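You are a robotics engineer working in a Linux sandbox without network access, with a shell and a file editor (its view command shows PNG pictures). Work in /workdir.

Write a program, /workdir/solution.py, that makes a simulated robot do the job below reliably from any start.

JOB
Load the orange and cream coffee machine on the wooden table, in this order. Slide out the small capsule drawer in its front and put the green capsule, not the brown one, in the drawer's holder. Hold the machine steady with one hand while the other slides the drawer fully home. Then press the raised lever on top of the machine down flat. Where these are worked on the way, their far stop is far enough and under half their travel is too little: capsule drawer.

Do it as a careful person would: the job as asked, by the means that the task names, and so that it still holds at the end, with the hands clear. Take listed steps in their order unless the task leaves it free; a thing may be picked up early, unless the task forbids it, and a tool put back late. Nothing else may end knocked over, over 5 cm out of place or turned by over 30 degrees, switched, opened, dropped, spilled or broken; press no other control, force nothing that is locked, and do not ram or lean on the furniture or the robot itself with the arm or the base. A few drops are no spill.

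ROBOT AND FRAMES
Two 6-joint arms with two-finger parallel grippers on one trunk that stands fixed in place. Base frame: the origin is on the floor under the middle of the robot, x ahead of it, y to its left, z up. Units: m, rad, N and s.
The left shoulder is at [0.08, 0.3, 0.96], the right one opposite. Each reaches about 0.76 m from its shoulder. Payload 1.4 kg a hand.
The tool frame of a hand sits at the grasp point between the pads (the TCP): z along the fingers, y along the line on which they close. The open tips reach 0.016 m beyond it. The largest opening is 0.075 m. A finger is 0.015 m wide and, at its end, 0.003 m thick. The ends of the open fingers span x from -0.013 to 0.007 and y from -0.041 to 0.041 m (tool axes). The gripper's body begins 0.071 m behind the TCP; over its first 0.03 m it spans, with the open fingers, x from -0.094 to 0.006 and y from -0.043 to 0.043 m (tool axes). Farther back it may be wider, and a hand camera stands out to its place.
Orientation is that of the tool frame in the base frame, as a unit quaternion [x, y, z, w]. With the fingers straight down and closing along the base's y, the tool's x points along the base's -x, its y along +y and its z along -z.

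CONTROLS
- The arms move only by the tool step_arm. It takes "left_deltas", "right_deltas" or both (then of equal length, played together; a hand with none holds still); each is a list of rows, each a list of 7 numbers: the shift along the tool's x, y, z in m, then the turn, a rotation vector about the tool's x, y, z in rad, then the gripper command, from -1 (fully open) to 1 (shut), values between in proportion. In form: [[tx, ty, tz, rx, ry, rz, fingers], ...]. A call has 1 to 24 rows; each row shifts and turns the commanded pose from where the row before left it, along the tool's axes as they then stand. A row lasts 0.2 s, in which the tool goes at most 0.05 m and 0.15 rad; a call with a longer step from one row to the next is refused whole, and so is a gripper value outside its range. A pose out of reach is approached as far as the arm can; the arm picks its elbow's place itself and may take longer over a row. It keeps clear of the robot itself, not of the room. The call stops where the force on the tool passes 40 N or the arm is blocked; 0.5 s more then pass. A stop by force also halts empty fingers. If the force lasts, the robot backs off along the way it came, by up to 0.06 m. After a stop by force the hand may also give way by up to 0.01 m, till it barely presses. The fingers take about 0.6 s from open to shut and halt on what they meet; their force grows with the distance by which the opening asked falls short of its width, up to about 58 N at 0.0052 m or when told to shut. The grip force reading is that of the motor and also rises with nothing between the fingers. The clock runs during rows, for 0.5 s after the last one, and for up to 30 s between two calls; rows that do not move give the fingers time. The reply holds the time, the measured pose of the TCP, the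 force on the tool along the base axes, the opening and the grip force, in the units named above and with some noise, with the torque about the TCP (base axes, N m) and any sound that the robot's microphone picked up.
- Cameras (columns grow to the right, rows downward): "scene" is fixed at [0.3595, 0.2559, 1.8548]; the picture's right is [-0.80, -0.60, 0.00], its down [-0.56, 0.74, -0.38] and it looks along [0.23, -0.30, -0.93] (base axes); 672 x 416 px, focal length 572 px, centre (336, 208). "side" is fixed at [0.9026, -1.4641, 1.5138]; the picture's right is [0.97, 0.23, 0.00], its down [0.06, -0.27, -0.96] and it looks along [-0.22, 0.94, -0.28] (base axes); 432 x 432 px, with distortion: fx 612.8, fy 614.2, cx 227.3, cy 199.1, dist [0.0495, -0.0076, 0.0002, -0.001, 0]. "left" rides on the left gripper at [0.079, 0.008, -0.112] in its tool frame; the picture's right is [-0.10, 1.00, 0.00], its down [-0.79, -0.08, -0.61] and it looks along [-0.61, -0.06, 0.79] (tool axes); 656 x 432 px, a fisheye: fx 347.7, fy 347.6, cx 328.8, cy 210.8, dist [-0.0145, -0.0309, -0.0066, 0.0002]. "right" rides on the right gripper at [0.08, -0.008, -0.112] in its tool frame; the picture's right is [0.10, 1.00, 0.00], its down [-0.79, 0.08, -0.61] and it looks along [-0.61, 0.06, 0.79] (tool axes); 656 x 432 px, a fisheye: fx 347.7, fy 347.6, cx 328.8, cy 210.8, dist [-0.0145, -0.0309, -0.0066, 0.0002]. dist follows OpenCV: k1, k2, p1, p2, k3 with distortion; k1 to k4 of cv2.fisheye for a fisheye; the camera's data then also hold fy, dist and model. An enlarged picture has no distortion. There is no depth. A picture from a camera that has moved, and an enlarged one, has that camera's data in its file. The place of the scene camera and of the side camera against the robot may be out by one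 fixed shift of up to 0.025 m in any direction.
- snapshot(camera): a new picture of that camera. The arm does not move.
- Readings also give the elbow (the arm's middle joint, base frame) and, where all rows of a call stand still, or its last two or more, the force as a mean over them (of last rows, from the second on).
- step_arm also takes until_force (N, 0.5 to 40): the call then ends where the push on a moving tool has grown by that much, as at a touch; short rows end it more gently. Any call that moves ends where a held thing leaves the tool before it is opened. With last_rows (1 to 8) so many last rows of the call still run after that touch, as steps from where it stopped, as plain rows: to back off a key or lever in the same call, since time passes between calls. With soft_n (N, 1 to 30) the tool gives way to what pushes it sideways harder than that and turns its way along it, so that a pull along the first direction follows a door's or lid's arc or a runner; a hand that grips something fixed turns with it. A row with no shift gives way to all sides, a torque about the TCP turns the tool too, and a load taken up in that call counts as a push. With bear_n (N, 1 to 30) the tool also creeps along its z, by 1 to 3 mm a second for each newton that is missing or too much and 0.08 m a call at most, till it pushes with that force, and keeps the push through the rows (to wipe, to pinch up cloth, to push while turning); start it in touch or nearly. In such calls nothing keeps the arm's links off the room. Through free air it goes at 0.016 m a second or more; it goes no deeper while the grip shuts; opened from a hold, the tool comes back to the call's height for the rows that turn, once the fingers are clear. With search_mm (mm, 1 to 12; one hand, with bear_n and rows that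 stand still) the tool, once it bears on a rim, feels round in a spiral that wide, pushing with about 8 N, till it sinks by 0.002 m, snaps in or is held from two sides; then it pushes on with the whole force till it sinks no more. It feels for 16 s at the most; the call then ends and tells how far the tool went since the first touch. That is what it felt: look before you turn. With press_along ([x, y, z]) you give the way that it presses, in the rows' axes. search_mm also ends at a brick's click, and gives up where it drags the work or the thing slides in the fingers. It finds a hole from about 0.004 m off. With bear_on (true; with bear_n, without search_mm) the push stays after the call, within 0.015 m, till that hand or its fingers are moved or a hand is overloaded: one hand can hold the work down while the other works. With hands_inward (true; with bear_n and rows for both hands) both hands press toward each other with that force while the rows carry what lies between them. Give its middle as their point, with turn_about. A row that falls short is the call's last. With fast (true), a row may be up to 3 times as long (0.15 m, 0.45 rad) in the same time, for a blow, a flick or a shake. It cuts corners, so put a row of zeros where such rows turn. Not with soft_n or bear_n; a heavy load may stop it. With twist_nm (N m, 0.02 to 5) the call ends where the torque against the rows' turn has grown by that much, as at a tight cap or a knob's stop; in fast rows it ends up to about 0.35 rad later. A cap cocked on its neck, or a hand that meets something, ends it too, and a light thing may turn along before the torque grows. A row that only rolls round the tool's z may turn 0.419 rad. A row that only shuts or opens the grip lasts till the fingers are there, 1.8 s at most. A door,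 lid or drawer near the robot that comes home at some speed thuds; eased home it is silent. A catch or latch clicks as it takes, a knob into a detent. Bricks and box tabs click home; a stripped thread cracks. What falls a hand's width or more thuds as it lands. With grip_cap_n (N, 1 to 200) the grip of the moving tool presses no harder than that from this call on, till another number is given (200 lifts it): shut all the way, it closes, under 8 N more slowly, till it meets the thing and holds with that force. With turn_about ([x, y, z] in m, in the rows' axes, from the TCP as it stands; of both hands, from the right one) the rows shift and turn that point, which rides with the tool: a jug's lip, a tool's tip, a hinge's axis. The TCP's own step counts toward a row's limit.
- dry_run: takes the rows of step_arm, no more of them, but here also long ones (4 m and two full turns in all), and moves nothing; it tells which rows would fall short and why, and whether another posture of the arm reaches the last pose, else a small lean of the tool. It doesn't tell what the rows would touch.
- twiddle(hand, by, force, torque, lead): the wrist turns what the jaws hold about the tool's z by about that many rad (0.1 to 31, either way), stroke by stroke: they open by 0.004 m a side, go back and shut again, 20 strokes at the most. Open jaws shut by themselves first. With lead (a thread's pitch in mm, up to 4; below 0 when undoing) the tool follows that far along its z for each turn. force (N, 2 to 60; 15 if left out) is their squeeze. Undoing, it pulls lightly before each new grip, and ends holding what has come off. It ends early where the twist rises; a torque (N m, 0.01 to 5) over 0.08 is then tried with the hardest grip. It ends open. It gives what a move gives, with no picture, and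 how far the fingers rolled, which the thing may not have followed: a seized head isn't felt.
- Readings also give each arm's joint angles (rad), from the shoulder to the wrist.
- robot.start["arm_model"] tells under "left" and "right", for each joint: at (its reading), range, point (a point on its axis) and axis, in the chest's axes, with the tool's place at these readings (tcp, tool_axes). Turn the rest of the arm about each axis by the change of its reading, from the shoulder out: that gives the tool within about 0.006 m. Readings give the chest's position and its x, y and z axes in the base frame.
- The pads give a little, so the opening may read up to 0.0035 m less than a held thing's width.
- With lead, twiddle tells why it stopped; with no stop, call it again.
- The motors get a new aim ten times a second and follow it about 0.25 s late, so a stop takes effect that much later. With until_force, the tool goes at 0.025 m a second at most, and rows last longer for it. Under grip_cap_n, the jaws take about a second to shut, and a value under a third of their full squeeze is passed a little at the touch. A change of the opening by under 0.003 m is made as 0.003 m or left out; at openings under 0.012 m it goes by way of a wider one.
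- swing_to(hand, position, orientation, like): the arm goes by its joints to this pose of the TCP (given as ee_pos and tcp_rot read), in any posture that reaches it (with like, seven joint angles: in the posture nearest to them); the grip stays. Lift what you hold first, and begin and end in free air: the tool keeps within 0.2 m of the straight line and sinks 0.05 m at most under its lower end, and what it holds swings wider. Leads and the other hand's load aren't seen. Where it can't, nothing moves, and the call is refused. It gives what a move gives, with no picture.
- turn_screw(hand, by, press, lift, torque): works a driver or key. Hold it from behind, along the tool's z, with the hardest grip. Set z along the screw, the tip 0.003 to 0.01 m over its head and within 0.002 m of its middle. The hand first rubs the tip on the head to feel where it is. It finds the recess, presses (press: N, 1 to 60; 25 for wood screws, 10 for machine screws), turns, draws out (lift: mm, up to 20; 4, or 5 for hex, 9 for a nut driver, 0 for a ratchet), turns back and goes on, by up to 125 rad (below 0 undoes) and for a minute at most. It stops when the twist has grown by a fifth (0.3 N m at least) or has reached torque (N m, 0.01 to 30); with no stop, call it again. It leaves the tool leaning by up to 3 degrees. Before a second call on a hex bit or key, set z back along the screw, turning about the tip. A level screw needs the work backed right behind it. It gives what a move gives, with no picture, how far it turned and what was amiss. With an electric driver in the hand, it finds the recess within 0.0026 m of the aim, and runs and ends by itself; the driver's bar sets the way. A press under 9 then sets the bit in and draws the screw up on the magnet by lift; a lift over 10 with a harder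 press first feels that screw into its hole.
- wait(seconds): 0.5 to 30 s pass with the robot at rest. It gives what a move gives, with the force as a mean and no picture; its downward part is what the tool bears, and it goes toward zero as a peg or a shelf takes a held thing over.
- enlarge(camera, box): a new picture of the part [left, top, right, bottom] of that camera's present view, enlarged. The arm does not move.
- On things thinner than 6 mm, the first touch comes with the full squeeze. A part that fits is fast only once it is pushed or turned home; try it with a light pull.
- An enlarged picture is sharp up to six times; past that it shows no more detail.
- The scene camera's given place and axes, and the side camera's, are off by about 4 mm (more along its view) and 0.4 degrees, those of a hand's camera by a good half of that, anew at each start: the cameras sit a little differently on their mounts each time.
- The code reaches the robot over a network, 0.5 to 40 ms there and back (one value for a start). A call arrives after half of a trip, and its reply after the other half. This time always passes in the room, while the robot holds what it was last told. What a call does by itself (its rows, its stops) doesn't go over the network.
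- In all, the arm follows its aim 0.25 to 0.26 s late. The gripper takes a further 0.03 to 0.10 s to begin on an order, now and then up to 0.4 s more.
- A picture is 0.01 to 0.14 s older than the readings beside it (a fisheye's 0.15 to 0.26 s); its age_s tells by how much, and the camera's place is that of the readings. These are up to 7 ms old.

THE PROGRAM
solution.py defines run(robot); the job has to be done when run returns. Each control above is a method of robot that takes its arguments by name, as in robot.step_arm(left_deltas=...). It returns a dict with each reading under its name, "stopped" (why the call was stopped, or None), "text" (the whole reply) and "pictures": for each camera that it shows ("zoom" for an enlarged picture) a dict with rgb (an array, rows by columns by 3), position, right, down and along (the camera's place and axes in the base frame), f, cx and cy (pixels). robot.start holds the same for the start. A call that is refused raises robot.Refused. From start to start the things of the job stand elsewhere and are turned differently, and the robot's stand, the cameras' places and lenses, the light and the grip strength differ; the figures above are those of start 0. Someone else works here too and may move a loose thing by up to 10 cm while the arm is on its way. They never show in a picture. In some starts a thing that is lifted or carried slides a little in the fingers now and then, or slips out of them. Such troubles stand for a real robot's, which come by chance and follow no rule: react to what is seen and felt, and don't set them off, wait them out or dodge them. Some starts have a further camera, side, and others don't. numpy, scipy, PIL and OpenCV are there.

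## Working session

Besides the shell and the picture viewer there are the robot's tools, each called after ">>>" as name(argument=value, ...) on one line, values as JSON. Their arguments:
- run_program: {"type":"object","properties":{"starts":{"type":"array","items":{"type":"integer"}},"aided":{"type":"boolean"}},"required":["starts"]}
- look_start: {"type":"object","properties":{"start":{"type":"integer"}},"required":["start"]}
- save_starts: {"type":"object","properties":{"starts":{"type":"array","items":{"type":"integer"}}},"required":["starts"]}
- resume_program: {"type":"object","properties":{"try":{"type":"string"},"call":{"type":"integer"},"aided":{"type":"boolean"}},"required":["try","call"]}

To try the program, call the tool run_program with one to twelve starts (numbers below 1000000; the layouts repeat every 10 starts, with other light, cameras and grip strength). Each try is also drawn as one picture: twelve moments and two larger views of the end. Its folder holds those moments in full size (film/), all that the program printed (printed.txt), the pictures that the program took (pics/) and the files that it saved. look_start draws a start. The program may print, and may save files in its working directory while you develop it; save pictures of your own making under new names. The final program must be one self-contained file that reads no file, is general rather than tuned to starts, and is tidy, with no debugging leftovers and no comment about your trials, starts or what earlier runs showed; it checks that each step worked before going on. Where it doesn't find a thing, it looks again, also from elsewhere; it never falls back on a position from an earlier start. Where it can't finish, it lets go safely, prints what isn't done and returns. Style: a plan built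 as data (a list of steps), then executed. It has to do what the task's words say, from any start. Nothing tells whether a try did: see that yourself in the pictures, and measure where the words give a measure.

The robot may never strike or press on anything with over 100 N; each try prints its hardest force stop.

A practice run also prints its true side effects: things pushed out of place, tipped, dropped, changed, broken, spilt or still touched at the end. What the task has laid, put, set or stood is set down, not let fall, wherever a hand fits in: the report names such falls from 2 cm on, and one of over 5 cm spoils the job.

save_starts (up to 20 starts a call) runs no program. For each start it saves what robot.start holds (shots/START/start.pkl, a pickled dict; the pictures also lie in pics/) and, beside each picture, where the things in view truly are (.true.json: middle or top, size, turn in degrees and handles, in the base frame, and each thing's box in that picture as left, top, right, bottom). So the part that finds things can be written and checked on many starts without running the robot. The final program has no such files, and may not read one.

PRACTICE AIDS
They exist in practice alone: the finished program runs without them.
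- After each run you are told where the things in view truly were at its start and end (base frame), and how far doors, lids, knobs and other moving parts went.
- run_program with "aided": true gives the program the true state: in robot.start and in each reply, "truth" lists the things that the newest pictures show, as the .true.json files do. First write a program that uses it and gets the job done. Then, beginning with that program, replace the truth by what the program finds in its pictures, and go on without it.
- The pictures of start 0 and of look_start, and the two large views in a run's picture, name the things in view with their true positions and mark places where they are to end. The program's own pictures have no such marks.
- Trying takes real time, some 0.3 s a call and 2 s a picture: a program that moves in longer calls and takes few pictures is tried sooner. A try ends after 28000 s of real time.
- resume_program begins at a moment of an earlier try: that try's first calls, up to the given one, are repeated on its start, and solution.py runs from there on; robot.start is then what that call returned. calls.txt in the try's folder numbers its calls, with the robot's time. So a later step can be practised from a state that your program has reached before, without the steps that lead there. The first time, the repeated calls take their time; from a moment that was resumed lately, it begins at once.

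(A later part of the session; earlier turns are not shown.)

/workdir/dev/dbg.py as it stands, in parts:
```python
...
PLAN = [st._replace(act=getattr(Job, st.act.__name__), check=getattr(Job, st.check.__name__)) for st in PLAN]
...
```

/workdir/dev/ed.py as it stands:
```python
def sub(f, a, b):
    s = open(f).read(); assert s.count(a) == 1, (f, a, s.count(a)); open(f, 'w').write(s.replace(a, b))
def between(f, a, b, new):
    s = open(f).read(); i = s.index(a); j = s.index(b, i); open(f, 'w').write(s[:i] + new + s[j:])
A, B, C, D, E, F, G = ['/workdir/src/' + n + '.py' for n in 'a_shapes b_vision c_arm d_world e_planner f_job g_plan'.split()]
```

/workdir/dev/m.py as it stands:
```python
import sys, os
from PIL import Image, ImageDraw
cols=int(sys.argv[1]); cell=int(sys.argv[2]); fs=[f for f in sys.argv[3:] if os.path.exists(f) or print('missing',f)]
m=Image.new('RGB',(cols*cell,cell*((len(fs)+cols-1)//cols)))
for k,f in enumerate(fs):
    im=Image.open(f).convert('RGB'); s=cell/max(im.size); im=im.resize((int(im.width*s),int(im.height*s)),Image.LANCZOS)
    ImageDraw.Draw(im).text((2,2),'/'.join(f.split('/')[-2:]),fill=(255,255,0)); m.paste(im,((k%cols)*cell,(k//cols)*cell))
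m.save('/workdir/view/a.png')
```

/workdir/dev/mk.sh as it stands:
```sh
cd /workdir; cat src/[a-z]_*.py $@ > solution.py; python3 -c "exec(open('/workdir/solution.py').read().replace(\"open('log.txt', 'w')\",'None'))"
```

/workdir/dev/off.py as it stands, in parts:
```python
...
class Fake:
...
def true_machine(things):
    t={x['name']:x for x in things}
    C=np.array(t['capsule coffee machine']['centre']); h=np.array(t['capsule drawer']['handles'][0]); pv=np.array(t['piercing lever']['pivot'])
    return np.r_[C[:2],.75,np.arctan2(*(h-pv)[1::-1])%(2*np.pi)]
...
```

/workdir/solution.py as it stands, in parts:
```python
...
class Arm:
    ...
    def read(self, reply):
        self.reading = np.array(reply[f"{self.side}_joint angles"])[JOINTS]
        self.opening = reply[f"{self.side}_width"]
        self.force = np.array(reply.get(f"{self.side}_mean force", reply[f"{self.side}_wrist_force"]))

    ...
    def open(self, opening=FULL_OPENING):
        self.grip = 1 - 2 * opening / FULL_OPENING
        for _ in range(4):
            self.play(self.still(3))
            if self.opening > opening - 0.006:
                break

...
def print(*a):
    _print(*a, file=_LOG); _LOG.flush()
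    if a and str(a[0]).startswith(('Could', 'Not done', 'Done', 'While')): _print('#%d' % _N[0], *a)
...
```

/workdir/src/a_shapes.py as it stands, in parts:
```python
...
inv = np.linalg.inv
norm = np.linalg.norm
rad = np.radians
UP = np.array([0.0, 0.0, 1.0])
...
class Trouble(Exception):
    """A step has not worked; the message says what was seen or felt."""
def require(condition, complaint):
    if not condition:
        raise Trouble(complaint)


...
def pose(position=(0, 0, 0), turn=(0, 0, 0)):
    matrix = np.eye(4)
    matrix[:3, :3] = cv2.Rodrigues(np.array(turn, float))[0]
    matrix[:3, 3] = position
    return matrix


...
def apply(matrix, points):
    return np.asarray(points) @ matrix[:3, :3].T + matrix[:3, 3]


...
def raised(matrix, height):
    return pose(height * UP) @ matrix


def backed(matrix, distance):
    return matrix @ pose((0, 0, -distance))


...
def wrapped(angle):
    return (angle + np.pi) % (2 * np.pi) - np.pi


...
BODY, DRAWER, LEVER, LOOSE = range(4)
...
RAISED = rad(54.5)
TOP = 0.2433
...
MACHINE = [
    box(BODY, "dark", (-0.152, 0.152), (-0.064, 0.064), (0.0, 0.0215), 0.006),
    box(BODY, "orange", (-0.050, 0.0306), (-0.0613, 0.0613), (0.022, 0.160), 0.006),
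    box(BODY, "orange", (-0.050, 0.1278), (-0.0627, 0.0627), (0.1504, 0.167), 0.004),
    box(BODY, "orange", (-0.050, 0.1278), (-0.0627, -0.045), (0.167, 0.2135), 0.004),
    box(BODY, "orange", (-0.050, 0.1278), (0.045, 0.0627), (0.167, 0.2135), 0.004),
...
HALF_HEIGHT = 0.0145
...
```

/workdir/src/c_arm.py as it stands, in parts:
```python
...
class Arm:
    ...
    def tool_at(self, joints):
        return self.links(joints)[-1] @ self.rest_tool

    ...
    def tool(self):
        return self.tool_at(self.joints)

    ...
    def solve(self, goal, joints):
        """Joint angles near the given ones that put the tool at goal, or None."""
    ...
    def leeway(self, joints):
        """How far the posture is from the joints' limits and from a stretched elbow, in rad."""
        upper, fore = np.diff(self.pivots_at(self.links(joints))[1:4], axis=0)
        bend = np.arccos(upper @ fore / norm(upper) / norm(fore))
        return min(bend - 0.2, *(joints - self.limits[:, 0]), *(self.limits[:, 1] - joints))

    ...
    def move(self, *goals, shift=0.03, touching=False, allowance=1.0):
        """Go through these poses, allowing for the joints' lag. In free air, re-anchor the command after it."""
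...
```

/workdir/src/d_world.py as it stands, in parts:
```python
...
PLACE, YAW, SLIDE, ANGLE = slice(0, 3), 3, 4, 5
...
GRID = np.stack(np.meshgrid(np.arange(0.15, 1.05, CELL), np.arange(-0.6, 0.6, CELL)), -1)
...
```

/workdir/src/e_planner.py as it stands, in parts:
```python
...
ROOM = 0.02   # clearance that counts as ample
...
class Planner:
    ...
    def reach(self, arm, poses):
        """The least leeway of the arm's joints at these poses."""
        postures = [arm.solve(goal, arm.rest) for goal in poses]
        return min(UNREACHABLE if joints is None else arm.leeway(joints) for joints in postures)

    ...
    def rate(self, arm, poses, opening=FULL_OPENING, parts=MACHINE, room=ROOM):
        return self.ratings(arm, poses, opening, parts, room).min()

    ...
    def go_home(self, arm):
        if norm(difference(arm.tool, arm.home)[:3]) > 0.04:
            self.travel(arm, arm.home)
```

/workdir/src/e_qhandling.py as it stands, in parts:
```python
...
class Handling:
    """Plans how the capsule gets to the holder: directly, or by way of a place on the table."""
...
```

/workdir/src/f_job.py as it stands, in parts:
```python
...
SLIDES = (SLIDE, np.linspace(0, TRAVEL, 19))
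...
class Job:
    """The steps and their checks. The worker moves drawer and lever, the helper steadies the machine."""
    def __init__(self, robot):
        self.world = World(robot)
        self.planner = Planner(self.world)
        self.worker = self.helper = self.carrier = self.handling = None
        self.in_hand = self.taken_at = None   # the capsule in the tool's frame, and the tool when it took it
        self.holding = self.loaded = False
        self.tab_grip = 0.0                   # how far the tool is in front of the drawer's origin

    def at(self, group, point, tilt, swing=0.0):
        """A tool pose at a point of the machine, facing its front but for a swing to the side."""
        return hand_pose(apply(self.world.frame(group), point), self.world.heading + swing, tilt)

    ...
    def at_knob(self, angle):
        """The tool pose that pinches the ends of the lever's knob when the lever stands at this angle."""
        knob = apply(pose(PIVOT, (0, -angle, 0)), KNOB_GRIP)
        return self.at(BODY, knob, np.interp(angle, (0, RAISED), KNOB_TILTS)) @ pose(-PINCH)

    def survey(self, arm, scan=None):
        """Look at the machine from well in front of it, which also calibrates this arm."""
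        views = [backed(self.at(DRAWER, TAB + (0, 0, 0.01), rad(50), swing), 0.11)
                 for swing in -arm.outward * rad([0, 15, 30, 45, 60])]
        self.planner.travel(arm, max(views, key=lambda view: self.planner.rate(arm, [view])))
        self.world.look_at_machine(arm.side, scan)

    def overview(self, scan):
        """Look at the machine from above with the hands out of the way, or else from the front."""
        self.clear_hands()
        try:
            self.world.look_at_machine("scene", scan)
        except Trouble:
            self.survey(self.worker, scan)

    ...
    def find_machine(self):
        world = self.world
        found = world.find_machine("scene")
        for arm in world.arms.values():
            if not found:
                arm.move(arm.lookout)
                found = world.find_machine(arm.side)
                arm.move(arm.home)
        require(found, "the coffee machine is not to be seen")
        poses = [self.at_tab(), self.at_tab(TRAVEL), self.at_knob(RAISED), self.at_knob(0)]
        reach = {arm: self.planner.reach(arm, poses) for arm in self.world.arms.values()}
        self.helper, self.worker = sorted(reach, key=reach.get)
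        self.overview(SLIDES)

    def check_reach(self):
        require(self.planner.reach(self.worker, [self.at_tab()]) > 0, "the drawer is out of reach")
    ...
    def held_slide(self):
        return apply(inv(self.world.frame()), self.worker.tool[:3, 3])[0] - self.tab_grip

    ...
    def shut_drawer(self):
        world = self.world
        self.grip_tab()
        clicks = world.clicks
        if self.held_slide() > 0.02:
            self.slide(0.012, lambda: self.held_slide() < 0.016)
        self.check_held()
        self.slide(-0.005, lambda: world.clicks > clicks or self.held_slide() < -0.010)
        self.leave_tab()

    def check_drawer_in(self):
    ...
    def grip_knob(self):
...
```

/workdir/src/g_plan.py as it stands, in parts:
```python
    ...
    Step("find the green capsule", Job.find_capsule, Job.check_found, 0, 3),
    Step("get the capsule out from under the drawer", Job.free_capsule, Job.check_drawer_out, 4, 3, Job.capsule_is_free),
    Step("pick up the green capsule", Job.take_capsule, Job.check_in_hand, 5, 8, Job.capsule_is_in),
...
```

```bash
cd /workdir && cat runs/027_start304/log.txt | grep -v "machine fit\|machine REfit" | cut -c1-190 | sed -n '1,45p;85,130p'
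```

```text
> find_machine
  #1 pic scene s=0.0001 C=[0.397,-0.132,0.764]/0 M=[0.611,-0.041]/-52.0/0 lev=54.3 C=[0.4,-0.24,0.764]/0
  #2 pic scene
> overview 
> clear_hands
  #3 t2.5 l n7  uvz [ -46.9 -514.5  239.1] F(uvz) [-2.   1.2  1.1] w 0.0750  
  #4 t4.5 r n7  uvz [433.1  91.2 237.7] F(uvz) [-2.1 -0.   2. ] w 0.0750  
  #5 pic scene
> find_capsule
> clear_hands
  #6 pic scene
  #7 pic scene
     capsule overlap 0.91 (next 0.90) xyz [ 0.375 -0.14   0.777] uvz [225.  -59.9  13.6] axis [ 0.008 -0.003  1.   ]
     grasp right heading 42 (0) tilt 45 lean 45 cpu 1 clutter [[0.87, -0.15, 0.79], [0.38, -0.25, 0.79]]
> survey right
  #8 t9.1 r n10  uvz [241.4  -2.2 259.3] F(uvz) [ 1.9 -0.2  0.2] w 0.0750  
  #9 pic right
  #10 t10.6 r n3  uvz [258.9 -10.3 265.6] F(uvz) [ 2.4 -1.  -1.5] w 0.0580  
  #11 t12.7 r n8  uvz [296.6 -64.9  87.4] F(uvz) [1.  1.9 1.8] w 0.0580  
  #12 pic right
     capsule overlap 0.76 (next 0.73) xyz [ 0.39  -0.136  0.767] uvz [218.5 -59.1  11. ] axis [0.03  0.001 1.   ]
  #13 t14.6 r n3  uvz [257.1 -54.9  60. ] F(uvz) [ 1.9 -0.2  1.2] w 0.0580  
  #14 pic right
     capsule overlap 0.74 (next 0.74) xyz [ 0.391 -0.136  0.769] uvz [218.4 -58.1  13.4] axis [0.019 0.003 1.   ]
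  #15 t16.4 r n2  uvz [245.7 -57.   47.2] F(uvz) [ 2.8 -0.   3.1] w 0.0580  
  #16 pic right
     capsule overlap 0.69 (next 0.69) xyz [ 0.391 -0.136  0.769] uvz [218.  -57.8  13.1] axis [ 0.009 -0.002  1.   ]
  #17 t19.7 r n5  uvz [224.4 -58.5  31.3] F(uvz) [ 3.4 -1.4  2.6] w 0.0580  
  #18 t20.6 r n2  uvz [224.4 -57.8  26. ] F(uvz) [ 2.8 -0.5  3. ] w 0.0580  
     settled [-0.7  0.3  1. ]
  #19 t22.9 r n2 {'grip_cap_n': 12} uvz [223.7 -57.1  26.5] F(uvz) [ 1.9 -0.5  1.5] w 0.0382  
  #20 t23.9 r n2 {'grip_cap_n': 12} uvz [223.7 -57.1  26.5] F(uvz) [ 1.5 -0.2  1.7] w 0.0382  
  #21 t26.2 r n9  uvz [261.  -54.6  76.5] F(uvz) [-2.8  0.5 -2.6] w 0.0382  
  #22 pic right C=[0.37,-0.157,0.815]/0
     capsule overlap 0.67 (next 0.66) xyz [ 0.365 -0.164  0.821] uvz [256.2 -53.1  64.9] axis [0.028 0.007 1.   ]
     in hand [ 4.8 -1.9 11.5] [-0.688 -0.004 -0.726]
> set_down
  #23 t28.5 r n5  uvz [286.6  18.3  84.5] F(uvz) [-0.9  0.1 -2.9] w 0.0382  
  #24 t30.3 r n6  uvz [251.4  31.   43.2] F(uvz) [ 1.7 -1.6 -1.9] w 0.0382  
  #25 t31.8 r n5  uvz [253.9  30.1  30.2] F(uvz) [-0.4  0.   2.3] w 0.0382  
  #26 t33.1 r n3  uvz [254.2  30.   30.1] F(uvz) [-0.  -0.1  1.5] w 0.0582  
  #27 t35.0 r n7  uvz [303.5  13.5  89.6] F(uvz) [-3.1  0.3 -0.4] w 0.0582  
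  #28 t36.3 r n3  uvz [304.4  12.2  89.2] F(uvz) [-3.2  0.8 -1.2] w 0.0750  
> clear_hands
  #29 t38.7 r n9  uvz [441.5  82.7 247.7] F(uvz) [ 0.6 -1.9 -2.3] w 0.0750  
  #58 t78.9 l n5  uvz [ 42.1 -52.1 255.8] F(uvz) [-2.   2.   0.9] w 0.0000  
  #59 t80.0 l n3  uvz [ 46.8 -90.2 302. ] F(uvz) [-1.4  5.   2.2] w 0.0000  
  #60 t84.0 l n17  uvz [ -28.9 -531.7  246. ] F(uvz) [2.3 2.  0.2] w 0.0000  
  #61 t85.6 l n3  uvz [ -29. -532.  246.] F(uvz) [-0.5  0.6  1.1] w 0.0750  
> overview 
> clear_hands
  #62 t88.1 r n10  uvz [443.5  77.3 246.3] F(uvz) [ 1.4 -1.5 -3.7] w 0.0747  
  #63 pic scene
> find_capsule
> clear_hands
  #64 pic scene
  #65 pic scene
     capsule overlap 0.87 (next 0.87) xyz [ 0.425 -0.232  0.773] uvz [254.6  30.3  16.1] axis [ 0.008 -0.005  1.   ]
> take_capsule
     grasp right heading 41 (0) tilt 45 lean 45 cpu 1 clutter [[0.89, -0.16, 0.79]]
> survey right
  #66 t92.7 r n10  uvz [318.5  -6.  248.5] F(uvz) [ 2.2 -1.1 -1.7] w 0.0747  
  #67 pic right
  #68 t94.4 r n3  uvz [316.5  -2.3 249.2] F(uvz) [ 1.8 -1.1 -2.2] w 0.0577  
  #69 t96.4 r n7  uvz [312.5  38.7  93.8] F(uvz) [-0.  -1.5  2.1] w 0.0577  
  #70 pic right
     capsule overlap 0.13 (next 0.11) xyz [ 0.459 -0.204  0.755] uvz [211.   30.6  -0.9] axis [ 0.856 -0.487  0.172]
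!! take_capsule the capsule is not seen where it was
Could not pick up the green capsule: the capsule is not seen where it was.
> let_go
  #71 t98.0 r n2  uvz [310.8  39.3  95.3] F(uvz) [ 0.7 -0.7  0.9] w 0.0577  
  #72 t99.3 r n3  uvz [311.6  39.5  95. ] F(uvz) [ 0.7 -1.8 -0.6] w 0.0747  
  #73 t100.5 r n3  uvz [339.2  41.4 125.4] F(uvz) [-1.4 -0.7 -2.3] w 0.0747  
  #74 t101.4 l n2  uvz [ -29.3 -528.8  242.6] F(uvz) [ 1.7 -0.9 -1.7] w 0.0750  
> clear_hands
  #75 t104.0 r n10  uvz [443.   77.7 244.6] F(uvz) [ 1.3 -1.4 -1.4] w 0.0747  
> find_machine
  #76 pic scene
  #77 pic scene
> overview 
> clear_hands
  #78 pic scene
> release_machine
> overview 
> clear_hands
  #79 pic scene
> find_capsule
> clear_hands
  #80 pic scene
  #81 pic scene
     capsule overlap 0.86 (next 0.85) xyz [ 0.425 -0.231  0.773] uvz [254.5  30.2  15.9] axis [ 0.008 -0.004  1.   ]
```

```bash
cd /workdir && grep "grasp \|overlap" runs/027_start304/log.txt | cut -c1-150 | tail -24; python3 dev/m.py 3 420 runs/027_start304/p064.jpg runs/027_start304/p065.jpg runs/027_start304/p070.jpg runs/027_start304/p102.jpg runs/027_start304/p152.jpg runs/027_start304/p185.jpg
```

```text
     capsule overlap 0.67 (next 0.66) xyz [ 0.365 -0.164  0.821] uvz [256.2 -53.1  64.9] axis [0.028 0.007 1.   ]
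     capsule overlap 0.87 (next 0.87) xyz [ 0.425 -0.232  0.773] uvz [254.6  30.3  16.1] axis [ 0.008 -0.005  1.   ]
     grasp right heading 41 (0) tilt 45 lean 45 cpu 1 clutter [[0.89, -0.16, 0.79]]
     capsule overlap 0.13 (next 0.11) xyz [ 0.459 -0.204  0.755] uvz [211.   30.6  -0.9] axis [ 0.856 -0.487  0.172]
     capsule overlap 0.86 (next 0.85) xyz [ 0.425 -0.231  0.773] uvz [254.5  30.2  15.9] axis [ 0.008 -0.004  1.   ]
     grasp right heading 71 (0) tilt 45 lean 45 cpu 1 clutter [[0.89, -0.16, 0.79]]
     capsule overlap 0.42 (next 0.33) xyz [ 0.43  -0.23   0.769] uvz [249.9  32.7  12.6] axis [0.    0.021 1.   ]
     capsule overlap 0.87 (next 0.87) xyz [ 0.425 -0.231  0.772] uvz [254.5  30.3  15.2] axis [ 0.005 -0.003  1.   ]
     grasp right heading 41 (0) tilt 45 lean 45 cpu 1 clutter [[0.89, -0.16, 0.79]]
     capsule overlap 0.11 (next 0.10) xyz [ 0.455 -0.211  0.76 ] uvz [218.7  33.3   3.9] axis [ 0.82  -0.546  0.173]
     capsule overlap 0.86 (next 0.85) xyz [ 0.425 -0.231  0.772] uvz [254.3  30.4  15. ] axis [ 0.007 -0.003  1.   ]
     grasp right heading 71 (0) tilt 45 lean 45 cpu 1 clutter [[0.89, -0.15, 0.79]]
     capsule overlap 0.40 (next 0.36) xyz [ 0.431 -0.228  0.768] uvz [248.4  32.   11.9] axis [0.006 0.019 1.   ]
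     capsule overlap 0.85 (next 0.85) xyz [ 0.425 -0.231  0.772] uvz [254.4  30.3  15.1] axis [ 0.005 -0.003  1.   ]
     grasp right heading 41 (0) tilt 45 lean 45 cpu 1 clutter [[0.89, -0.15, 0.79]]
     capsule overlap 0.11 (next 0.10) xyz [ 0.459 -0.203  0.754] uvz [210.6  29.5  -1.6] axis [-0.002 -0.001  1.   ]
     capsule overlap 0.83 (next 0.83) xyz [ 0.425 -0.231  0.772] uvz [254.3  30.3  15.2] axis [ 0.006 -0.004  1.   ]
     grasp right heading 71 (0) tilt 45 lean 45 cpu 1 clutter [[0.89, -0.15, 0.79]]
     capsule overlap 0.42 (next 0.33) xyz [ 0.431 -0.229  0.769] uvz [249.1  33.4  12.6] axis [0.006 0.018 1.   ]
     capsule overlap 0.85 (next 0.84) xyz [ 0.425 -0.231  0.772] uvz [254.3  30.2  15.1] axis [ 0.005 -0.002  1.   ]
     grasp right heading 41 (0) tilt 45 lean 45 cpu 1 clutter [[0.89, -0.15, 0.79]]
     capsule overlap 0.85 (next 0.84) xyz [ 0.425 -0.231  0.772] uvz [254.3  30.3  15.1] axis [ 0.006 -0.003  1.   ]
     grasp right heading 71 (0) tilt 45 lean 45 cpu 1 clutter [[0.89, -0.15, 0.79]]
     capsule overlap 0.40 (next 0.36) xyz [ 0.429 -0.231  0.768] uvz [251.4  33.3  11.7] axis [0.004 0.031 1.   ]
```

View /workdir/view/a.png

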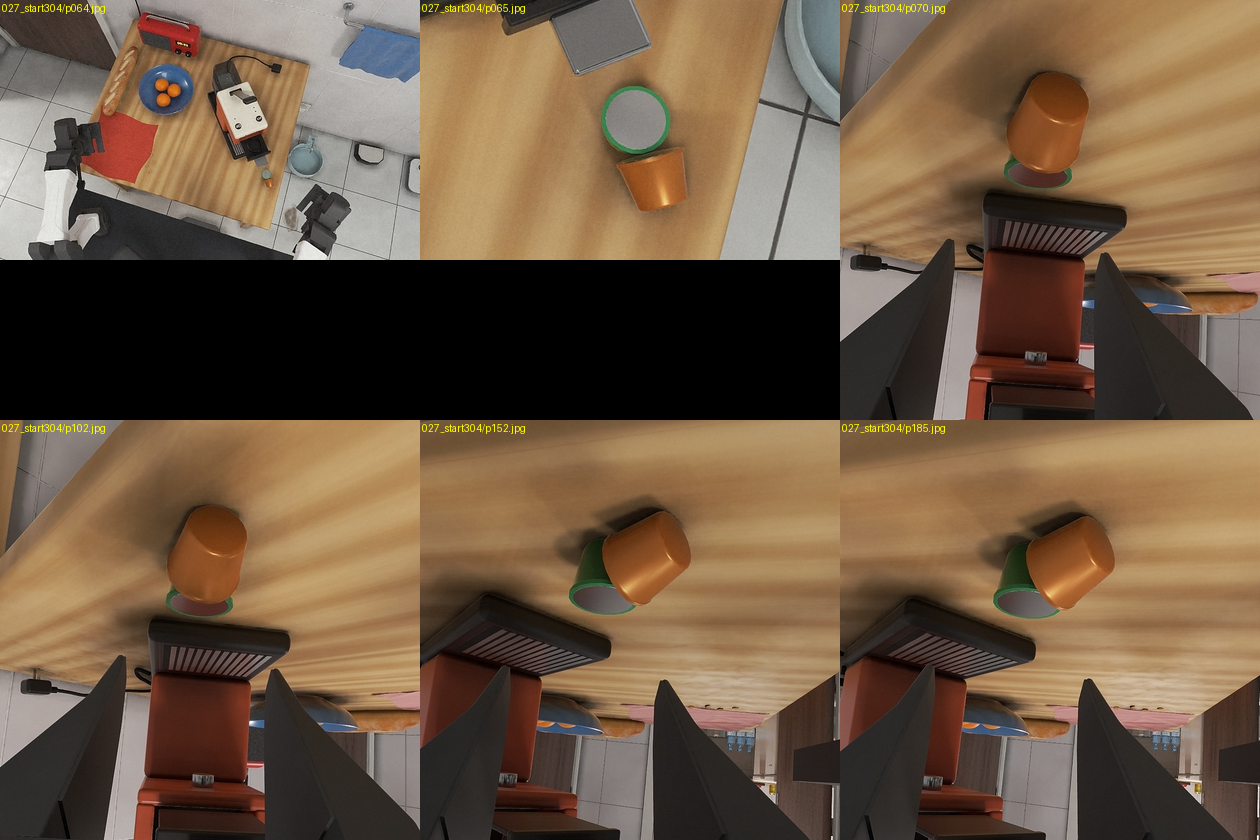

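```bash
cd /workdir && cp -r src src_v4 && sed -n '/    def view(self, camera/,/    def find_machine/p' src/d_world.py | tail -36; sh dev/mk.sh; awk 'length>120{print FILENAME": "FNR": "length}' solution.py; python3 -m pyflakes solution.py 2>&1 | head; python3 - <<'EOF'
import re,ast
s=open('/workdir/solution.py').read()
t=ast.parse(s)
names=set()
for n in ast.walk(t):
    if isinstance(n,(ast.FunctionDef,ast.ClassDef)): names.add(n.name)
for n in t.body:
    if isinstance(n,ast.Assign):
        for x in ast.walk(n.targets[0]):
            if isinstance(x,ast.Name): names.add(x.id)
for n in ast.walk(t):
    if isinstance(n,ast.Attribute) and isinstance(n.ctx,ast.Store): names.add(n.attr)
print([n for n in names if len(re.findall(r'\b'+n+r'\b',s))<2])
print(len(s.splitlines()))
EOF
```

```text
            view.hide([apply(inv(eye(self.value)), hull) for hull in hulls])
        return view

    def from_above(self, view, channel, height):
        """A colour map, laid onto the level plane at this height."""
        points = apply(inv(view.eye(self.value)), np.insert(GRID, 2, height, axis=2))
        pixels = view.project(points)
        shown = (pixels > 0).all(2) & (pixels < view.size).all(2) & view.free[view.index(pixels)]
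        return view.sample(channel, pixels), shown

    def fit_machine(self, view, value, spread, search, scan=None, guess=None):
        """Fit the machine's model; scan = (entry, values) first tries each value for a moving part."""
        def model(trial):
            camera = inv(view.eye(trial))
            return [camera @ frame for frame in machine_frames(trial)]

        def agreement(trial):
            edges = Drawing(view, MACHINE, model(trial)).outline(groups)
            return contrast(view, edges, np.zeros((1, 2)), 1.2).sum()

        groups = (BODY, DRAWER, LEVER)
        result = fit(view, MACHINE, groups, model, value, spread, search, guess)
        if scan is None:
            return result
        trials = np.tile(result.value, (len(scan[1]), 1))
        trials[:, scan[0]] = scan[1]
        return fit(view, MACHINE, groups, model, value, spread, guess=max(trials, key=agreement), reaches=REACHES[2:])

    def accept(self, result, matches):
        """Adopt a fit if enough of the model's edges were found in the picture."""
        good = result.share > 0.42 and result.matches > matches
        if good:
            self.value, self.spread = result.value, result.spread
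        return good

    def find_machine(self, camera):
solution.py: 1497: 121
python3.13: No module named pyflakes
['run']
1529
```

```bash
cd /workdir && python3 - <<'EOF'
import glob,re
for d in sorted(glob.glob('runs/01[89]_*')+glob.glob('runs/02[0-7]_*')):
    try: L=open(d+'/log.txt').read().splitlines()
    except: continue
    out=[]
    idx=[i for i,l in enumerate(L) if l.startswith('> press_lever')]
    if not idx: continue
    i=idx[0]
    s=[re.search(r' s ([\d.-]+)',l)[1] for l in L[:i] if 'fit n' in l][-1]
    s2=[re.search(r' s ([\d.-]+)',l)[1] for l in L[i:] if 'fit n' in l][0]
    c=[l for l in L[:i] if 'capsule overlap' in l][-1]
    m=re.search(r'overlap ([\d.]+).*uvz \[(.*?)\] axis \[(.*?)\]',c)
    lev=[re.search(r' lev ([\d.-]+)',l)[1] for l in L[i:] if 'fit n' in l][-1]
    print(d[5:],s,s2,'|',m[1],' '.join(m[2].split()),'|',m[3].split()[2],'| lev',lev)
EOF
```

```text
018_start0 0.0003 0.0004 | 0.77 162. -2.5 189.5 | 1. | lev -5.2
018_start21 -0.0006 0.0002 | 0.71 164.8 -1. 188.7 | 1. | lev -5.0
018_start46 -0.0001 0.0002 | 0.67 159.8 0.2 190.4 | 1. | lev -3.3
018_start52 -0.0003 -0.0006 | 0.71 163.4 2.1 189.1 | 1. | lev -18.8
018_start64 -0.0005 0.0002 | 0.69 154.5 1. 190.4 | 1. | lev -1.9
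018_start79 -0.0002 0.0006 | 0.70 154.1 1.3 189.7 | 1. | lev 15.0
019_start108 0.0005 0.0000 | 0.68 161.3 -1. 188.5 | 1. | lev 0.2
019_start115 -0.0001 -0.0011 | 0.66 161.2 0.8 188.8 | 1. | lev 0.2
019_start21 -0.0006 0.0001 | 0.71 162.1 1.5 190.1 | 1. | lev 0.3
019_start79 -0.0002 0.0001 | 0.68 162.5 2.5 188.8 | 1. | lev -0.2
019_start83 -0.0002 -0.0000 | 0.71 157.4 -1.5 189.3 | 1. | lev 0.4
019_start97 0.0005 0.0005 | 0.74 158.5 -0.6 189.1 | 1. | lev 0.2
020_start154 0.0004 0.0004 | 0.67 153.1 1.2 190. | 1. | lev -0.1
021_start0 -0.0003 -0.0003 | 0.74 160.3 -0.5 189.6 | 1. | lev 0.4
021_start165 -0.0008 -0.0008 | 0.71 161.5 -3.9 189.2 | 1. | lev -0.2
021_start176 0.0001 0.0002 | 0.73 160.6 0.7 189.7 | 1. | lev 0.0
021_start187 -0.0002 -0.0003 | 0.69 163.5 -0.9 188.6 | 1. | lev 0.8
021_start198 -0.0003 -0.0002 | 0.70 162. -3.6 188.6 | 1. | lev -0.0
021_start3 -0.0002 -0.0003 | 0.72 163.6 1.2 189.1 | 1. | lev 0.5
023_start121 -0.0013 -0.0012 | 0.70 157.6 1.2 188.5 | 1. | lev 0.4
023_start132 -0.0019 -0.0019 | 0.71 162.5 -2.9 189.1 | 1. | lev 0.3
023_start143 -0.0015 -0.0015 | 0.77 162.7 -1.5 189.2 | 1. | lev 0.2
023_start154 0.0004 0.0004 | 0.72 163.7 0.9 189.2 | 1. | lev 0.3
024_start200 -0.0003 -0.0003 | 0.71 159.5 -0.6 189.5 | 1. | lev 0.1
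024_start211 -0.0005 -0.0006 | 0.68 162.2 -0.7 189.8 | 1. | lev 0.2
024_start228 0.0004 0.0004 | 0.79 164.5 -0.8 189.5 | 1. | lev -0.1
025_start240 -0.0025 -0.0026 | 0.72 160.1 0.2 189.1 | 1. | lev 0.2
025_start257 -0.0004 -0.0005 | 0.70 162.5 -3.1 189.4 | 1. | lev -0.0
025_start266 -0.0011 -0.0011 | 0.71 158.3 0.8 188.8 | 1. | lev 0.2
026_start240 -0.0026 -0.0026 | 0.67 164.4 0.2 188.8 | 1. | lev -0.0
026_start266 -0.0002 -0.0002 | 0.73 160.9 2.2 189.4 | 1. | lev 0.4
026_start3 -0.0006 -0.0007 | 0.71 160.5 -1.9 189.8 | 1. | lev 0.5
027_start276 -0.0007 -0.0007 | 0.73 154.6 2.8 188.8 | 1. | lev 0.2
027_start281 0.0005 0.0005 | 0.70 164.5 -0.4 188.9 | 1. | lev -0.3
027_start292 0.0005 0.0004 | 0.71 164.3 -0.7 189.2 | 1. | lev -0.2
```

```bash
cd /workdir && ls dev; ls shots | tr '\n' ' '; cat > /tmp/r.py <<'EOF'
exec(open('/workdir/dev/off.py').read())
for st in range(10):
    R=Fake(st); m=true_machine(R.things); F=pose(m[:3],m[3]*UP)
    caps=[np.array(t['centre']) for t in R.things if t['name']=='coffee capsule']
    print(st,'M',m[:2].round(3),'heading %.0f'%np.degrees(wrapped(m[3]-np.pi)),'caps',[c[:2].round(3).tolist() for c in caps],'uv',[apply(inv(F),c)[:2].round(3).tolist() for c in caps],'chest',R.start['chest position'],'cam',np.round(R.start['pictures']['scene']['position'],2), 'side' in R.start['pictures'])
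EOF
python3 /tmp/r.py
```

```text
G.json
an.py
base.py
bundle.py
dbg.py
drop.py
ed.py
exp.py
exp1.py
exp2.py
exp3.py
fit.py
kin.py
m.py
mk.sh
mont.py
off.py
ov.py
reach.py
set.py
sum.py
t1.py
t10.py
t11.py
t12.py
t13.py
t14.py
t2.py
t3.py
t4.py
t5.py
t6.py
t7.py
t8.py
t9.py
under.py
under2.py
0 1 10 11 12 13 14 15 16 17 18 19 2 3 4 5 6 7 8 9 0 M [0.687 0.017] heading -13 caps [[0.506, -0.181], [0.5, -0.24]] uv [[0.133, 0.233], [0.126, 0.292]] chest [-0.0001, 0.0001, 0.96] cam [0.36 0.26 1.85] True
1 M [0.667 0.023] heading 20 caps [[0.419, -0.075], [0.4, -0.24]] uv [[0.267, 0.005], [0.342, 0.153]] chest [-0.0001, 0.0001, 0.9601] cam [ 0.38 -0.03  1.9 ] True
2 M [0.602 0.03 ] heading 0 caps [[0.355, -0.065], [0.35, -0.24]] uv [[0.247, 0.095], [0.252, 0.27]] chest [0.0001, 0.0002, 0.9599] cam [0.23 0.05 1.86] True
3 M [ 0.704 -0.021] heading -5 caps [[0.447, 0.048], [0.396, -0.028]] uv [[0.262, -0.045], [0.306, 0.035]] chest [0.0001, 0.0001, 0.9599] cam [0.4  0.3  1.88] True
4 M [ 0.611 -0.041] heading 38 caps [[0.397, -0.132], [0.4, -0.24]] uv [[0.224, -0.061], [0.289, 0.026]] chest [0.0002, -0.0001, 0.96] cam [0.28 0.02 2.23] True
5 M [0.65  0.116] heading 7 caps [[0.385, -0.022], [0.4, -0.14]] uv [[0.281, 0.102], [0.281, 0.221]] chest [0.0001, 0.0002, 0.96] cam [ 0.43 -0.04  1.9 ] True
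6 M [0.637 0.025] heading 18 caps [[0.459, -0.163], [0.45, -0.24]] uv [[0.227, 0.124], [0.26, 0.194]] chest [0.0002, -0.0002, 0.9599] cam [0.25 0.06 1.86] True
7 M [0.614 0.003] heading -19 caps [[0.381, -0.09], [0.4, -0.24]] uv [[0.191, 0.163], [0.125, 0.299]] chest [-0.0002, 0.0, 0.96] cam [0.27 0.13 1.86] True
8 M [ 0.647 -0.09 ] heading -35 caps [[0.404, -0.208], [0.4, -0.29]] uv [[0.133, 0.235], [0.09, 0.305]] chest [-0.0001, 0.0002, 0.96] cam [0.34 0.19 1.89] True
9 M [ 0.627 -0.018] heading -15 caps [[0.385, -0.064], [0.4, -0.24]] uv [[0.221, 0.108], [0.16, 0.274]] chest [-0.0, -0.0001, 0.9602] cam [0.31 0.06 1.88] True
```

```bash
cd /workdir && cat > /tmp/e3.py <<'EOF'
exec(open('/workdir/dev/ed.py').read())
sub(F,'self.holding = self.loaded = False','self.holding = self.loaded = self.latched = False')
sub(F,'''        self.slide(-0.005, lambda: world.clicks > clicks or self.held_slide() < -0.010)
''','''        self.slide(-0.005, lambda: world.clicks > clicks or self.held_slide() < -0.010)
        self.latched = world.clicks > clicks
''')
sub(F,'''        self.overview(SLIDES)
        require(self.world.value[SLIDE] < 0.002, f"the drawer stands out by {self.world.value[SLIDE]:.3f} m")
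''','''        """Where the catch was heard to take, the picture need not be as exact."""
        self.overview(SLIDES)
        slide = self.world.value[SLIDE]
        require(slide < (0.005 if self.latched else 0.002), f"the drawer stands out by {slide:.3f} m")
''')
sub(G,'"get the capsule out from under the drawer"','"fetch the capsule from under the drawer"')
EOF
python3 /tmp/e3.py
cat > dev/t15.py <<'EOF'
# kinematic run of the whole plan on random layouts (vision replaced by the truth)
exec(open('/workdir/dev/off.py').read())
import multiprocessing as mp, builtins
def one(seed):
    rng=np.random.default_rng(seed); R=Fake(seed%10); log=[]; worst={}
    M=np.array([rng.uniform(0.58,0.72),rng.uniform(-0.13,0.13),0.75,np.pi+rad(rng.uniform(-42,42))]); Fm=pose(M[:3],M[3]*UP)
    def spot(xs,ys,others):
        while True:
            p=np.array([rng.uniform(*xs),rng.uniform(*ys),0.7645]); u,v,_=apply(inv(Fm),p)
            if (u>0.2 or abs(v)>0.11) and all(norm(p-o)>0.055 for o in others): return p
    brown=spot((0.35,0.5),(-0.29,-0.2) if seed%4 else (-0.2,0),[]); S=dict(cap=pose(spot((0.34,0.52),(-0.23,0.10),[brown])),step='',held=None)
    cap0=S['cap'][:3,3].copy()
    job=Job(R); w=job.world
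    def call(name,**k):
        for a in w.arms.values():
            rows=k.get(a.side+'_deltas')
            if rows is None: continue
            T=getattr(a,'cmd',a.tool_at(a.reading))
            for r in rows:
                T=T@pose(r[:3],r[3:6]); q=a.solve(T,a.reading)
                if q is None: raise Trouble('IK')
                a.reading=q; worst[S['step']]=min(worst.get(S['step'],9),a.leeway(q))
            a.cmd=T
            a.opening=(1-rows[-1][6])/2*0.075
            if rows[-1][6]==1 and S['step'] not in('hold_machine',) and not (job.holding and a is job.helper):
                near=norm(a.tool[:3,3]-S['cap'][:3,3])<0.03
                a.opening=0.038 if near or job.carrier is a else 0.044
            if job.carrier is a: S['cap']=a.tool@job.in_hand
        return dict(stopped=None,text='')
    w.call=call
    globals()['FRICTION_LAG']=np.zeros(6)
    def fm(c): w.value[:4]=M; return True
    w.find_machine=fm; w.look_at_machine=lambda *a:None; w.look_at_knob=lambda *a:None
    def scan():
        P=np.insert(GRID[::8,::8].reshape(-1,2),2,0.75,axis=1); L=apply(inv(Fm),P)
        ok=(P[:,0]>M[0]-0.33)&(P[:,1]>-0.3)&(P[:,1]<0.15)&((L[:,0]>0.29)|(abs(L[:,1])>0.15))&(norm(P-brown,axis=1)>0.07)&(norm(P-S['cap'][:3,3],axis=1)>0.07)
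        return np.array([S['cap'][:3,3],brown])+HALF_HEIGHT*UP,P[ok]
    w.scan_table=scan; w.look_for_capsule=lambda *a:S['cap'].copy()
    job.check_in_hand=lambda:None; job.check_held=lambda:None
    def sih(): job.planner.go_home(job.helper); job.survey(job.worker); return True
    job.stands_in_holder=sih
    for a in w.arms.values(): a.press=(lambda a:lambda place,*x,**k:a.move(place))(a)
    def lever():
        job.grip_knob(); job.worker.move(*[job.at_knob(x) for x in np.linspace(RAISED,0,8)]); w.value[ANGLE]=0
        job.worker.open(); job.worker.move(backed(job.worker.tool,0.05))
    job.press_lever=lever
    ch=Handling.choose; rated=[]
    def choose(self,c):
        g=ch(self,c); rated.append(None if g is None else round(self.rate(c,g),1)); return g
    Handling.choose=choose; t=time.process_time(); res='ok'; used=[]
    try:
        for st in PLAN:
            S['step']=st.act.__name__
            if not(st.unless and st.unless(job)):
                if st.act.__name__=='free_capsule': used.append('F')
                getattr(job,st.act.__name__)(); getattr(job,st.check.__name__ if st.check.__name__ not in('<lambda>',) else 'check_held')()
    except Trouble as e: res='%s: %s'%(S['step'],e)
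    Handling.choose=ch
    k=min(worst,key=worst.get)
    return seed,res,'M %.2f %.2f h%.0f cap %.2f %.2f brown %.2f %.2f worker %s grasps %s %s leeway %.2f %s cpu %.0f'%(M[0],M[1],np.degrees(M[3]-np.pi),*cap0[:2],*brown[:2],job.worker.side,rated,used,worst[k],k,time.process_time()-t),len(rated),worst[k]
if __name__=='__main__':
    res=mp.Pool().map(one,range(int(sys.argv[1]),int(sys.argv[2])),1)
    print(Counter(r[1] for r in res),Counter(r[3] for r in res))
    for r in res:
        if r[1]!='ok' or r[4]<0.05: print(*r[:3])
EOF
nproc; time timeout 550 python3 dev/t15.py 0 24
```

```text
2
Counter({'ok': 24}) Counter({1: 20, 2: 3, 3: 1})
real	0m51.218s
user	1m38.490s
sys	0m0.126s
```

```bash
cd /workdir && time timeout 570 python3 dev/t15.py 24 240
```

```text
real	9m30.012s
user	0m0.482s
sys	0m0.034s
```

```bash
cd /workdir && pkill -f t15.py; export OMP_NUM_THREADS=1 OPENBLAS_NUM_THREADS=1; (timeout 1500 python3 dev/t15.py 24 200 > /tmp/t15.txt 2>&1); cat /tmp/t15.txt
```

```text
Counter({'ok': 155, 'hold_machine: the left arm finds no clear way': 11, 'hold_machine: the right arm finds no clear way': 10}) Counter({1: 133, 0: 21, 2: 19, 3: 3})
31 hold_machine: the left arm finds no clear way M 0.71 -0.11 h15 cap 0.35 -0.21 brown 0.42 -0.23 worker right grasps [] [] leeway 0.25 hold_machine cpu 12
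46 hold_machine: the left arm finds no clear way M 0.71 -0.11 h-19 cap 0.36 -0.02 brown 0.44 -0.21 worker right grasps [] [] leeway 0.57 find_machine cpu 12
56 hold_machine: the left arm finds no clear way M 0.68 -0.13 h40 cap 0.38 -0.03 brown 0.46 -0.09 worker right grasps [] [] leeway 0.57 find_machine cpu 13
72 hold_machine: the left arm finds no clear way M 0.70 -0.13 h-23 cap 0.35 -0.13 brown 0.37 -0.06 worker right grasps [] [] leeway 0.57 find_machine cpu 13
76 hold_machine: the right arm finds no clear way M 0.69 0.13 h15 cap 0.40 -0.04 brown 0.46 -0.18 worker left grasps [] [] leeway 0.57 find_machine cpu 14
79 hold_machine: the left arm finds no clear way M 0.71 -0.11 h36 cap 0.36 -0.07 brown 0.36 -0.28 worker right grasps [] [] leeway 0.57 find_machine cpu 16
82 hold_machine: the right arm finds no clear way M 0.72 0.09 h-24 cap 0.51 -0.16 brown 0.50 -0.25 worker left grasps [] [] leeway 0.45 hold_machine cpu 13
98 hold_machine: the right arm finds no clear way M 0.71 0.09 h-36 cap 0.40 -0.14 brown 0.39 -0.28 worker left grasps [] [] leeway 0.57 find_machine cpu 15
105 hold_machine: the right arm finds no clear way M 0.67 0.13 h-34 cap 0.38 0.06 brown 0.43 -0.25 worker left grasps [] [] leeway 0.57 find_machine cpu 16
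106 ok M 0.72 -0.12 h-32 cap 0.36 -0.12 brown 0.42 -0.20 worker left grasps [np.float64(1.0)] [] leeway -0.11 press_lever cpu 4
118 hold_machine: the right arm finds no clear way M 0.71 0.11 h-19 cap 0.35 -0.01 brown 0.38 -0.24 worker left grasps [] [] leeway 0.37 hold_machine cpu 13
120 hold_machine: the left arm finds no clear way M 0.70 -0.12 h-21 cap 0.41 0.09 brown 0.45 -0.08 worker right grasps [] [] leeway 0.56 find_machine cpu 13
122 hold_machine: the left arm finds no clear way M 0.70 -0.08 h-10 cap 0.43 0.02 brown 0.38 -0.22 worker right grasps [] [] leeway 0.57 find_machine cpu 13
141 hold_machine: the right arm finds no clear way M 0.68 0.13 h-42 cap 0.45 -0.10 brown 0.38 -0.24 worker left grasps [] [] leeway 0.57 find_machine cpu 14
144 hold_machine: the left arm finds no clear way M 0.69 -0.11 h-17 cap 0.35 0.08 brown 0.36 -0.14 worker right grasps [] [] leeway 0.56 find_machine cpu 12
147 hold_machine: the right arm finds no clear way M 0.72 0.07 h11 cap 0.47 -0.10 brown 0.43 -0.22 worker left grasps [] [] leeway 0.57 find_machine cpu 12
158 hold_machine: the right arm finds no clear way M 0.72 0.07 h8 cap 0.52 -0.12 brown 0.44 -0.22 worker left grasps [] [] leeway 0.57 find_machine cpu 12
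163 hold_machine: the left arm finds no clear way M 0.69 -0.12 h6 cap 0.43 -0.11 brown 0.47 -0.27 worker right grasps [] [] leeway 0.30 hold_machine cpu 13
176 hold_machine: the left arm finds no clear way M 0.71 -0.09 h36 cap 0.40 0.04 brown 0.48 -0.04 worker right grasps [] [] leeway 0.57 find_machine cpu 16
183 hold_machine: the right arm finds no clear way M 0.71 0.10 h16 cap 0.47 0.05 brown 0.36 -0.22 worker left grasps [] [] leeway 0.57 find_machine cpu 13
190 hold_machine: the left arm finds no clear way M 0.65 -0.11 h41 cap 0.50 -0.03 brown 0.45 -0.24 worker right grasps [] [] leeway 0.56 find_machine cpu 15
191 hold_machine: the right arm finds no clear way M 0.72 0.08 h-34 cap 0.46 -0.13 brown 0.41 -0.24 worker left grasps [] [] leeway 0.14 hold_machine cpu 12
```

```bash
cd /workdir && cat > /tmp/h.py <<'EOF'
exec(open('/workdir/dev/off.py').read())
R=Fake(0); j=Job(R); w=j.world
a=w.arms['left']; print(a.pivots.round(3), a.rest_tool[:3,3], a.limits.T)
for a in w.arms.values(): a.reading=a.solve(a.home,a.rest)
for x,y,h,side in [(0.71,-0.11,15,'left'),(0.71,-0.11,-19,'left'),(0.68,-0.13,40,'left'),(0.65,-0.11,41,'left'),(0.70,-0.08,-10,'left'),(0.72,0.07,8,'right'),(0.72,-0.13,0,'left'),(0.65,0.116,7,'right'),(0.704,-0.021,-5,'left')]:
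    w.value[:4]=x,y,0.75,np.pi+rad(h); arm=w.arms[side]
    parts=[p for p in MACHINE if p.group!=BODY or p.high[2]>TOP]
    out=[]
    for xs,t,s in itertools.product((0.02,0.04,0.055),(45,55,65,72,78),(10,25,40,55,70,85)):
        T=backed(j.at(BODY,(xs,-0.038*arm.outward,TOP+0.004),rad(t),-arm.outward*rad(s)),0.016)
        out.append((round(float(j.planner.rate(arm,[T,raised(T,0.03)],0.0,parts,2*ROOM)),2),round(float(j.planner.reach(arm,[T,raised(T,0.03)])),2),xs,t,s))
    print(x,y,h,side,sorted(out)[::-1][:3],'old',max(o for o in out if o[2]<0.05 and o[3]<70 and o[4]>30))
EOF
python3 /tmp/h.py
```

```text
[[0.06  0.3   0.919]
 [0.08  0.3   0.96 ]
 [0.198 0.301 1.196]
 [0.44  0.303 1.125]
 [0.48  0.304 1.051]
 [0.441 0.303 1.016]] [0.398 0.302 0.885] [[-2.583 -1.536  0.035 -1.536  0.035 -2.059]
 [ 3.019  2.059  3.054  1.536  3.107  2.059]]
0.71 -0.11 15 left [(0.5, 0.34, 0.04, 78, 70), (0.49, 0.36, 0.02, 78, 55), (0.27, 0.27, 0.04, 72, 55)] old (-9.0, -9.0, 0.04, 65, 85)
0.71 -0.11 -19 left [(0.18, 0.17, 0.04, 72, 10), (0.17, 0.18, 0.02, 78, 10), (0.09, 0.46, 0.04, 78, 10)] old (-9.0, -9.0, 0.04, 65, 85)
0.68 -0.13 40 left [(0.7, 0.58, 0.04, 78, 85), (0.7, 0.35, 0.04, 72, 85), (0.56, 0.54, 0.02, 78, 70)] old (-9.0, -9.0, 0.04, 65, 85)
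0.65 -0.11 41 left [(0.71, 0.44, 0.04, 65, 85), (0.7, 0.87, 0.04, 78, 85), (0.7, 0.71, 0.04, 72, 85)] old (0.71, 0.44, 0.04, 65, 85)
0.7 -0.08 -10 left [(0.25, 0.13, 0.04, 65, 25), (0.22, 0.22, 0.04, 78, 55), (0.18, 0.5, 0.04, 72, 10)] old (-9.0, -9.0, 0.04, 65, 85)
0.72 0.07 8 right [(0.18, 0.36, 0.04, 72, 10), (0.17, 0.39, 0.02, 78, 10), (0.17, 0.2, 0.02, 78, 40)] old (-9.0, -9.0, 0.04, 65, 85)
0.72 -0.13 0 left [(0.06, 0.28, 0.04, 78, 40), (0.06, 0.28, 0.04, 78, 25), (0.06, 0.14, 0.055, 72, 40)] old (-9.0, -9.0, 0.04, 65, 85)
0.65 0.116 7 right [(0.53, 0.27, 0.02, 72, 55), (0.5, 0.31, 0.04, 78, 70), (0.49, 0.52, 0.02, 78, 55)] old (0.3, 0.11, 0.04, 65, 55)
0.704 -0.021 -5 left [(0.49, 0.33, 0.02, 78, 55), (0.31, 0.43, 0.02, 72, 40), (0.28, 0.33, 0.04, 65, 40)] old (0.28, 0.33, 0.04, 65, 40)
```

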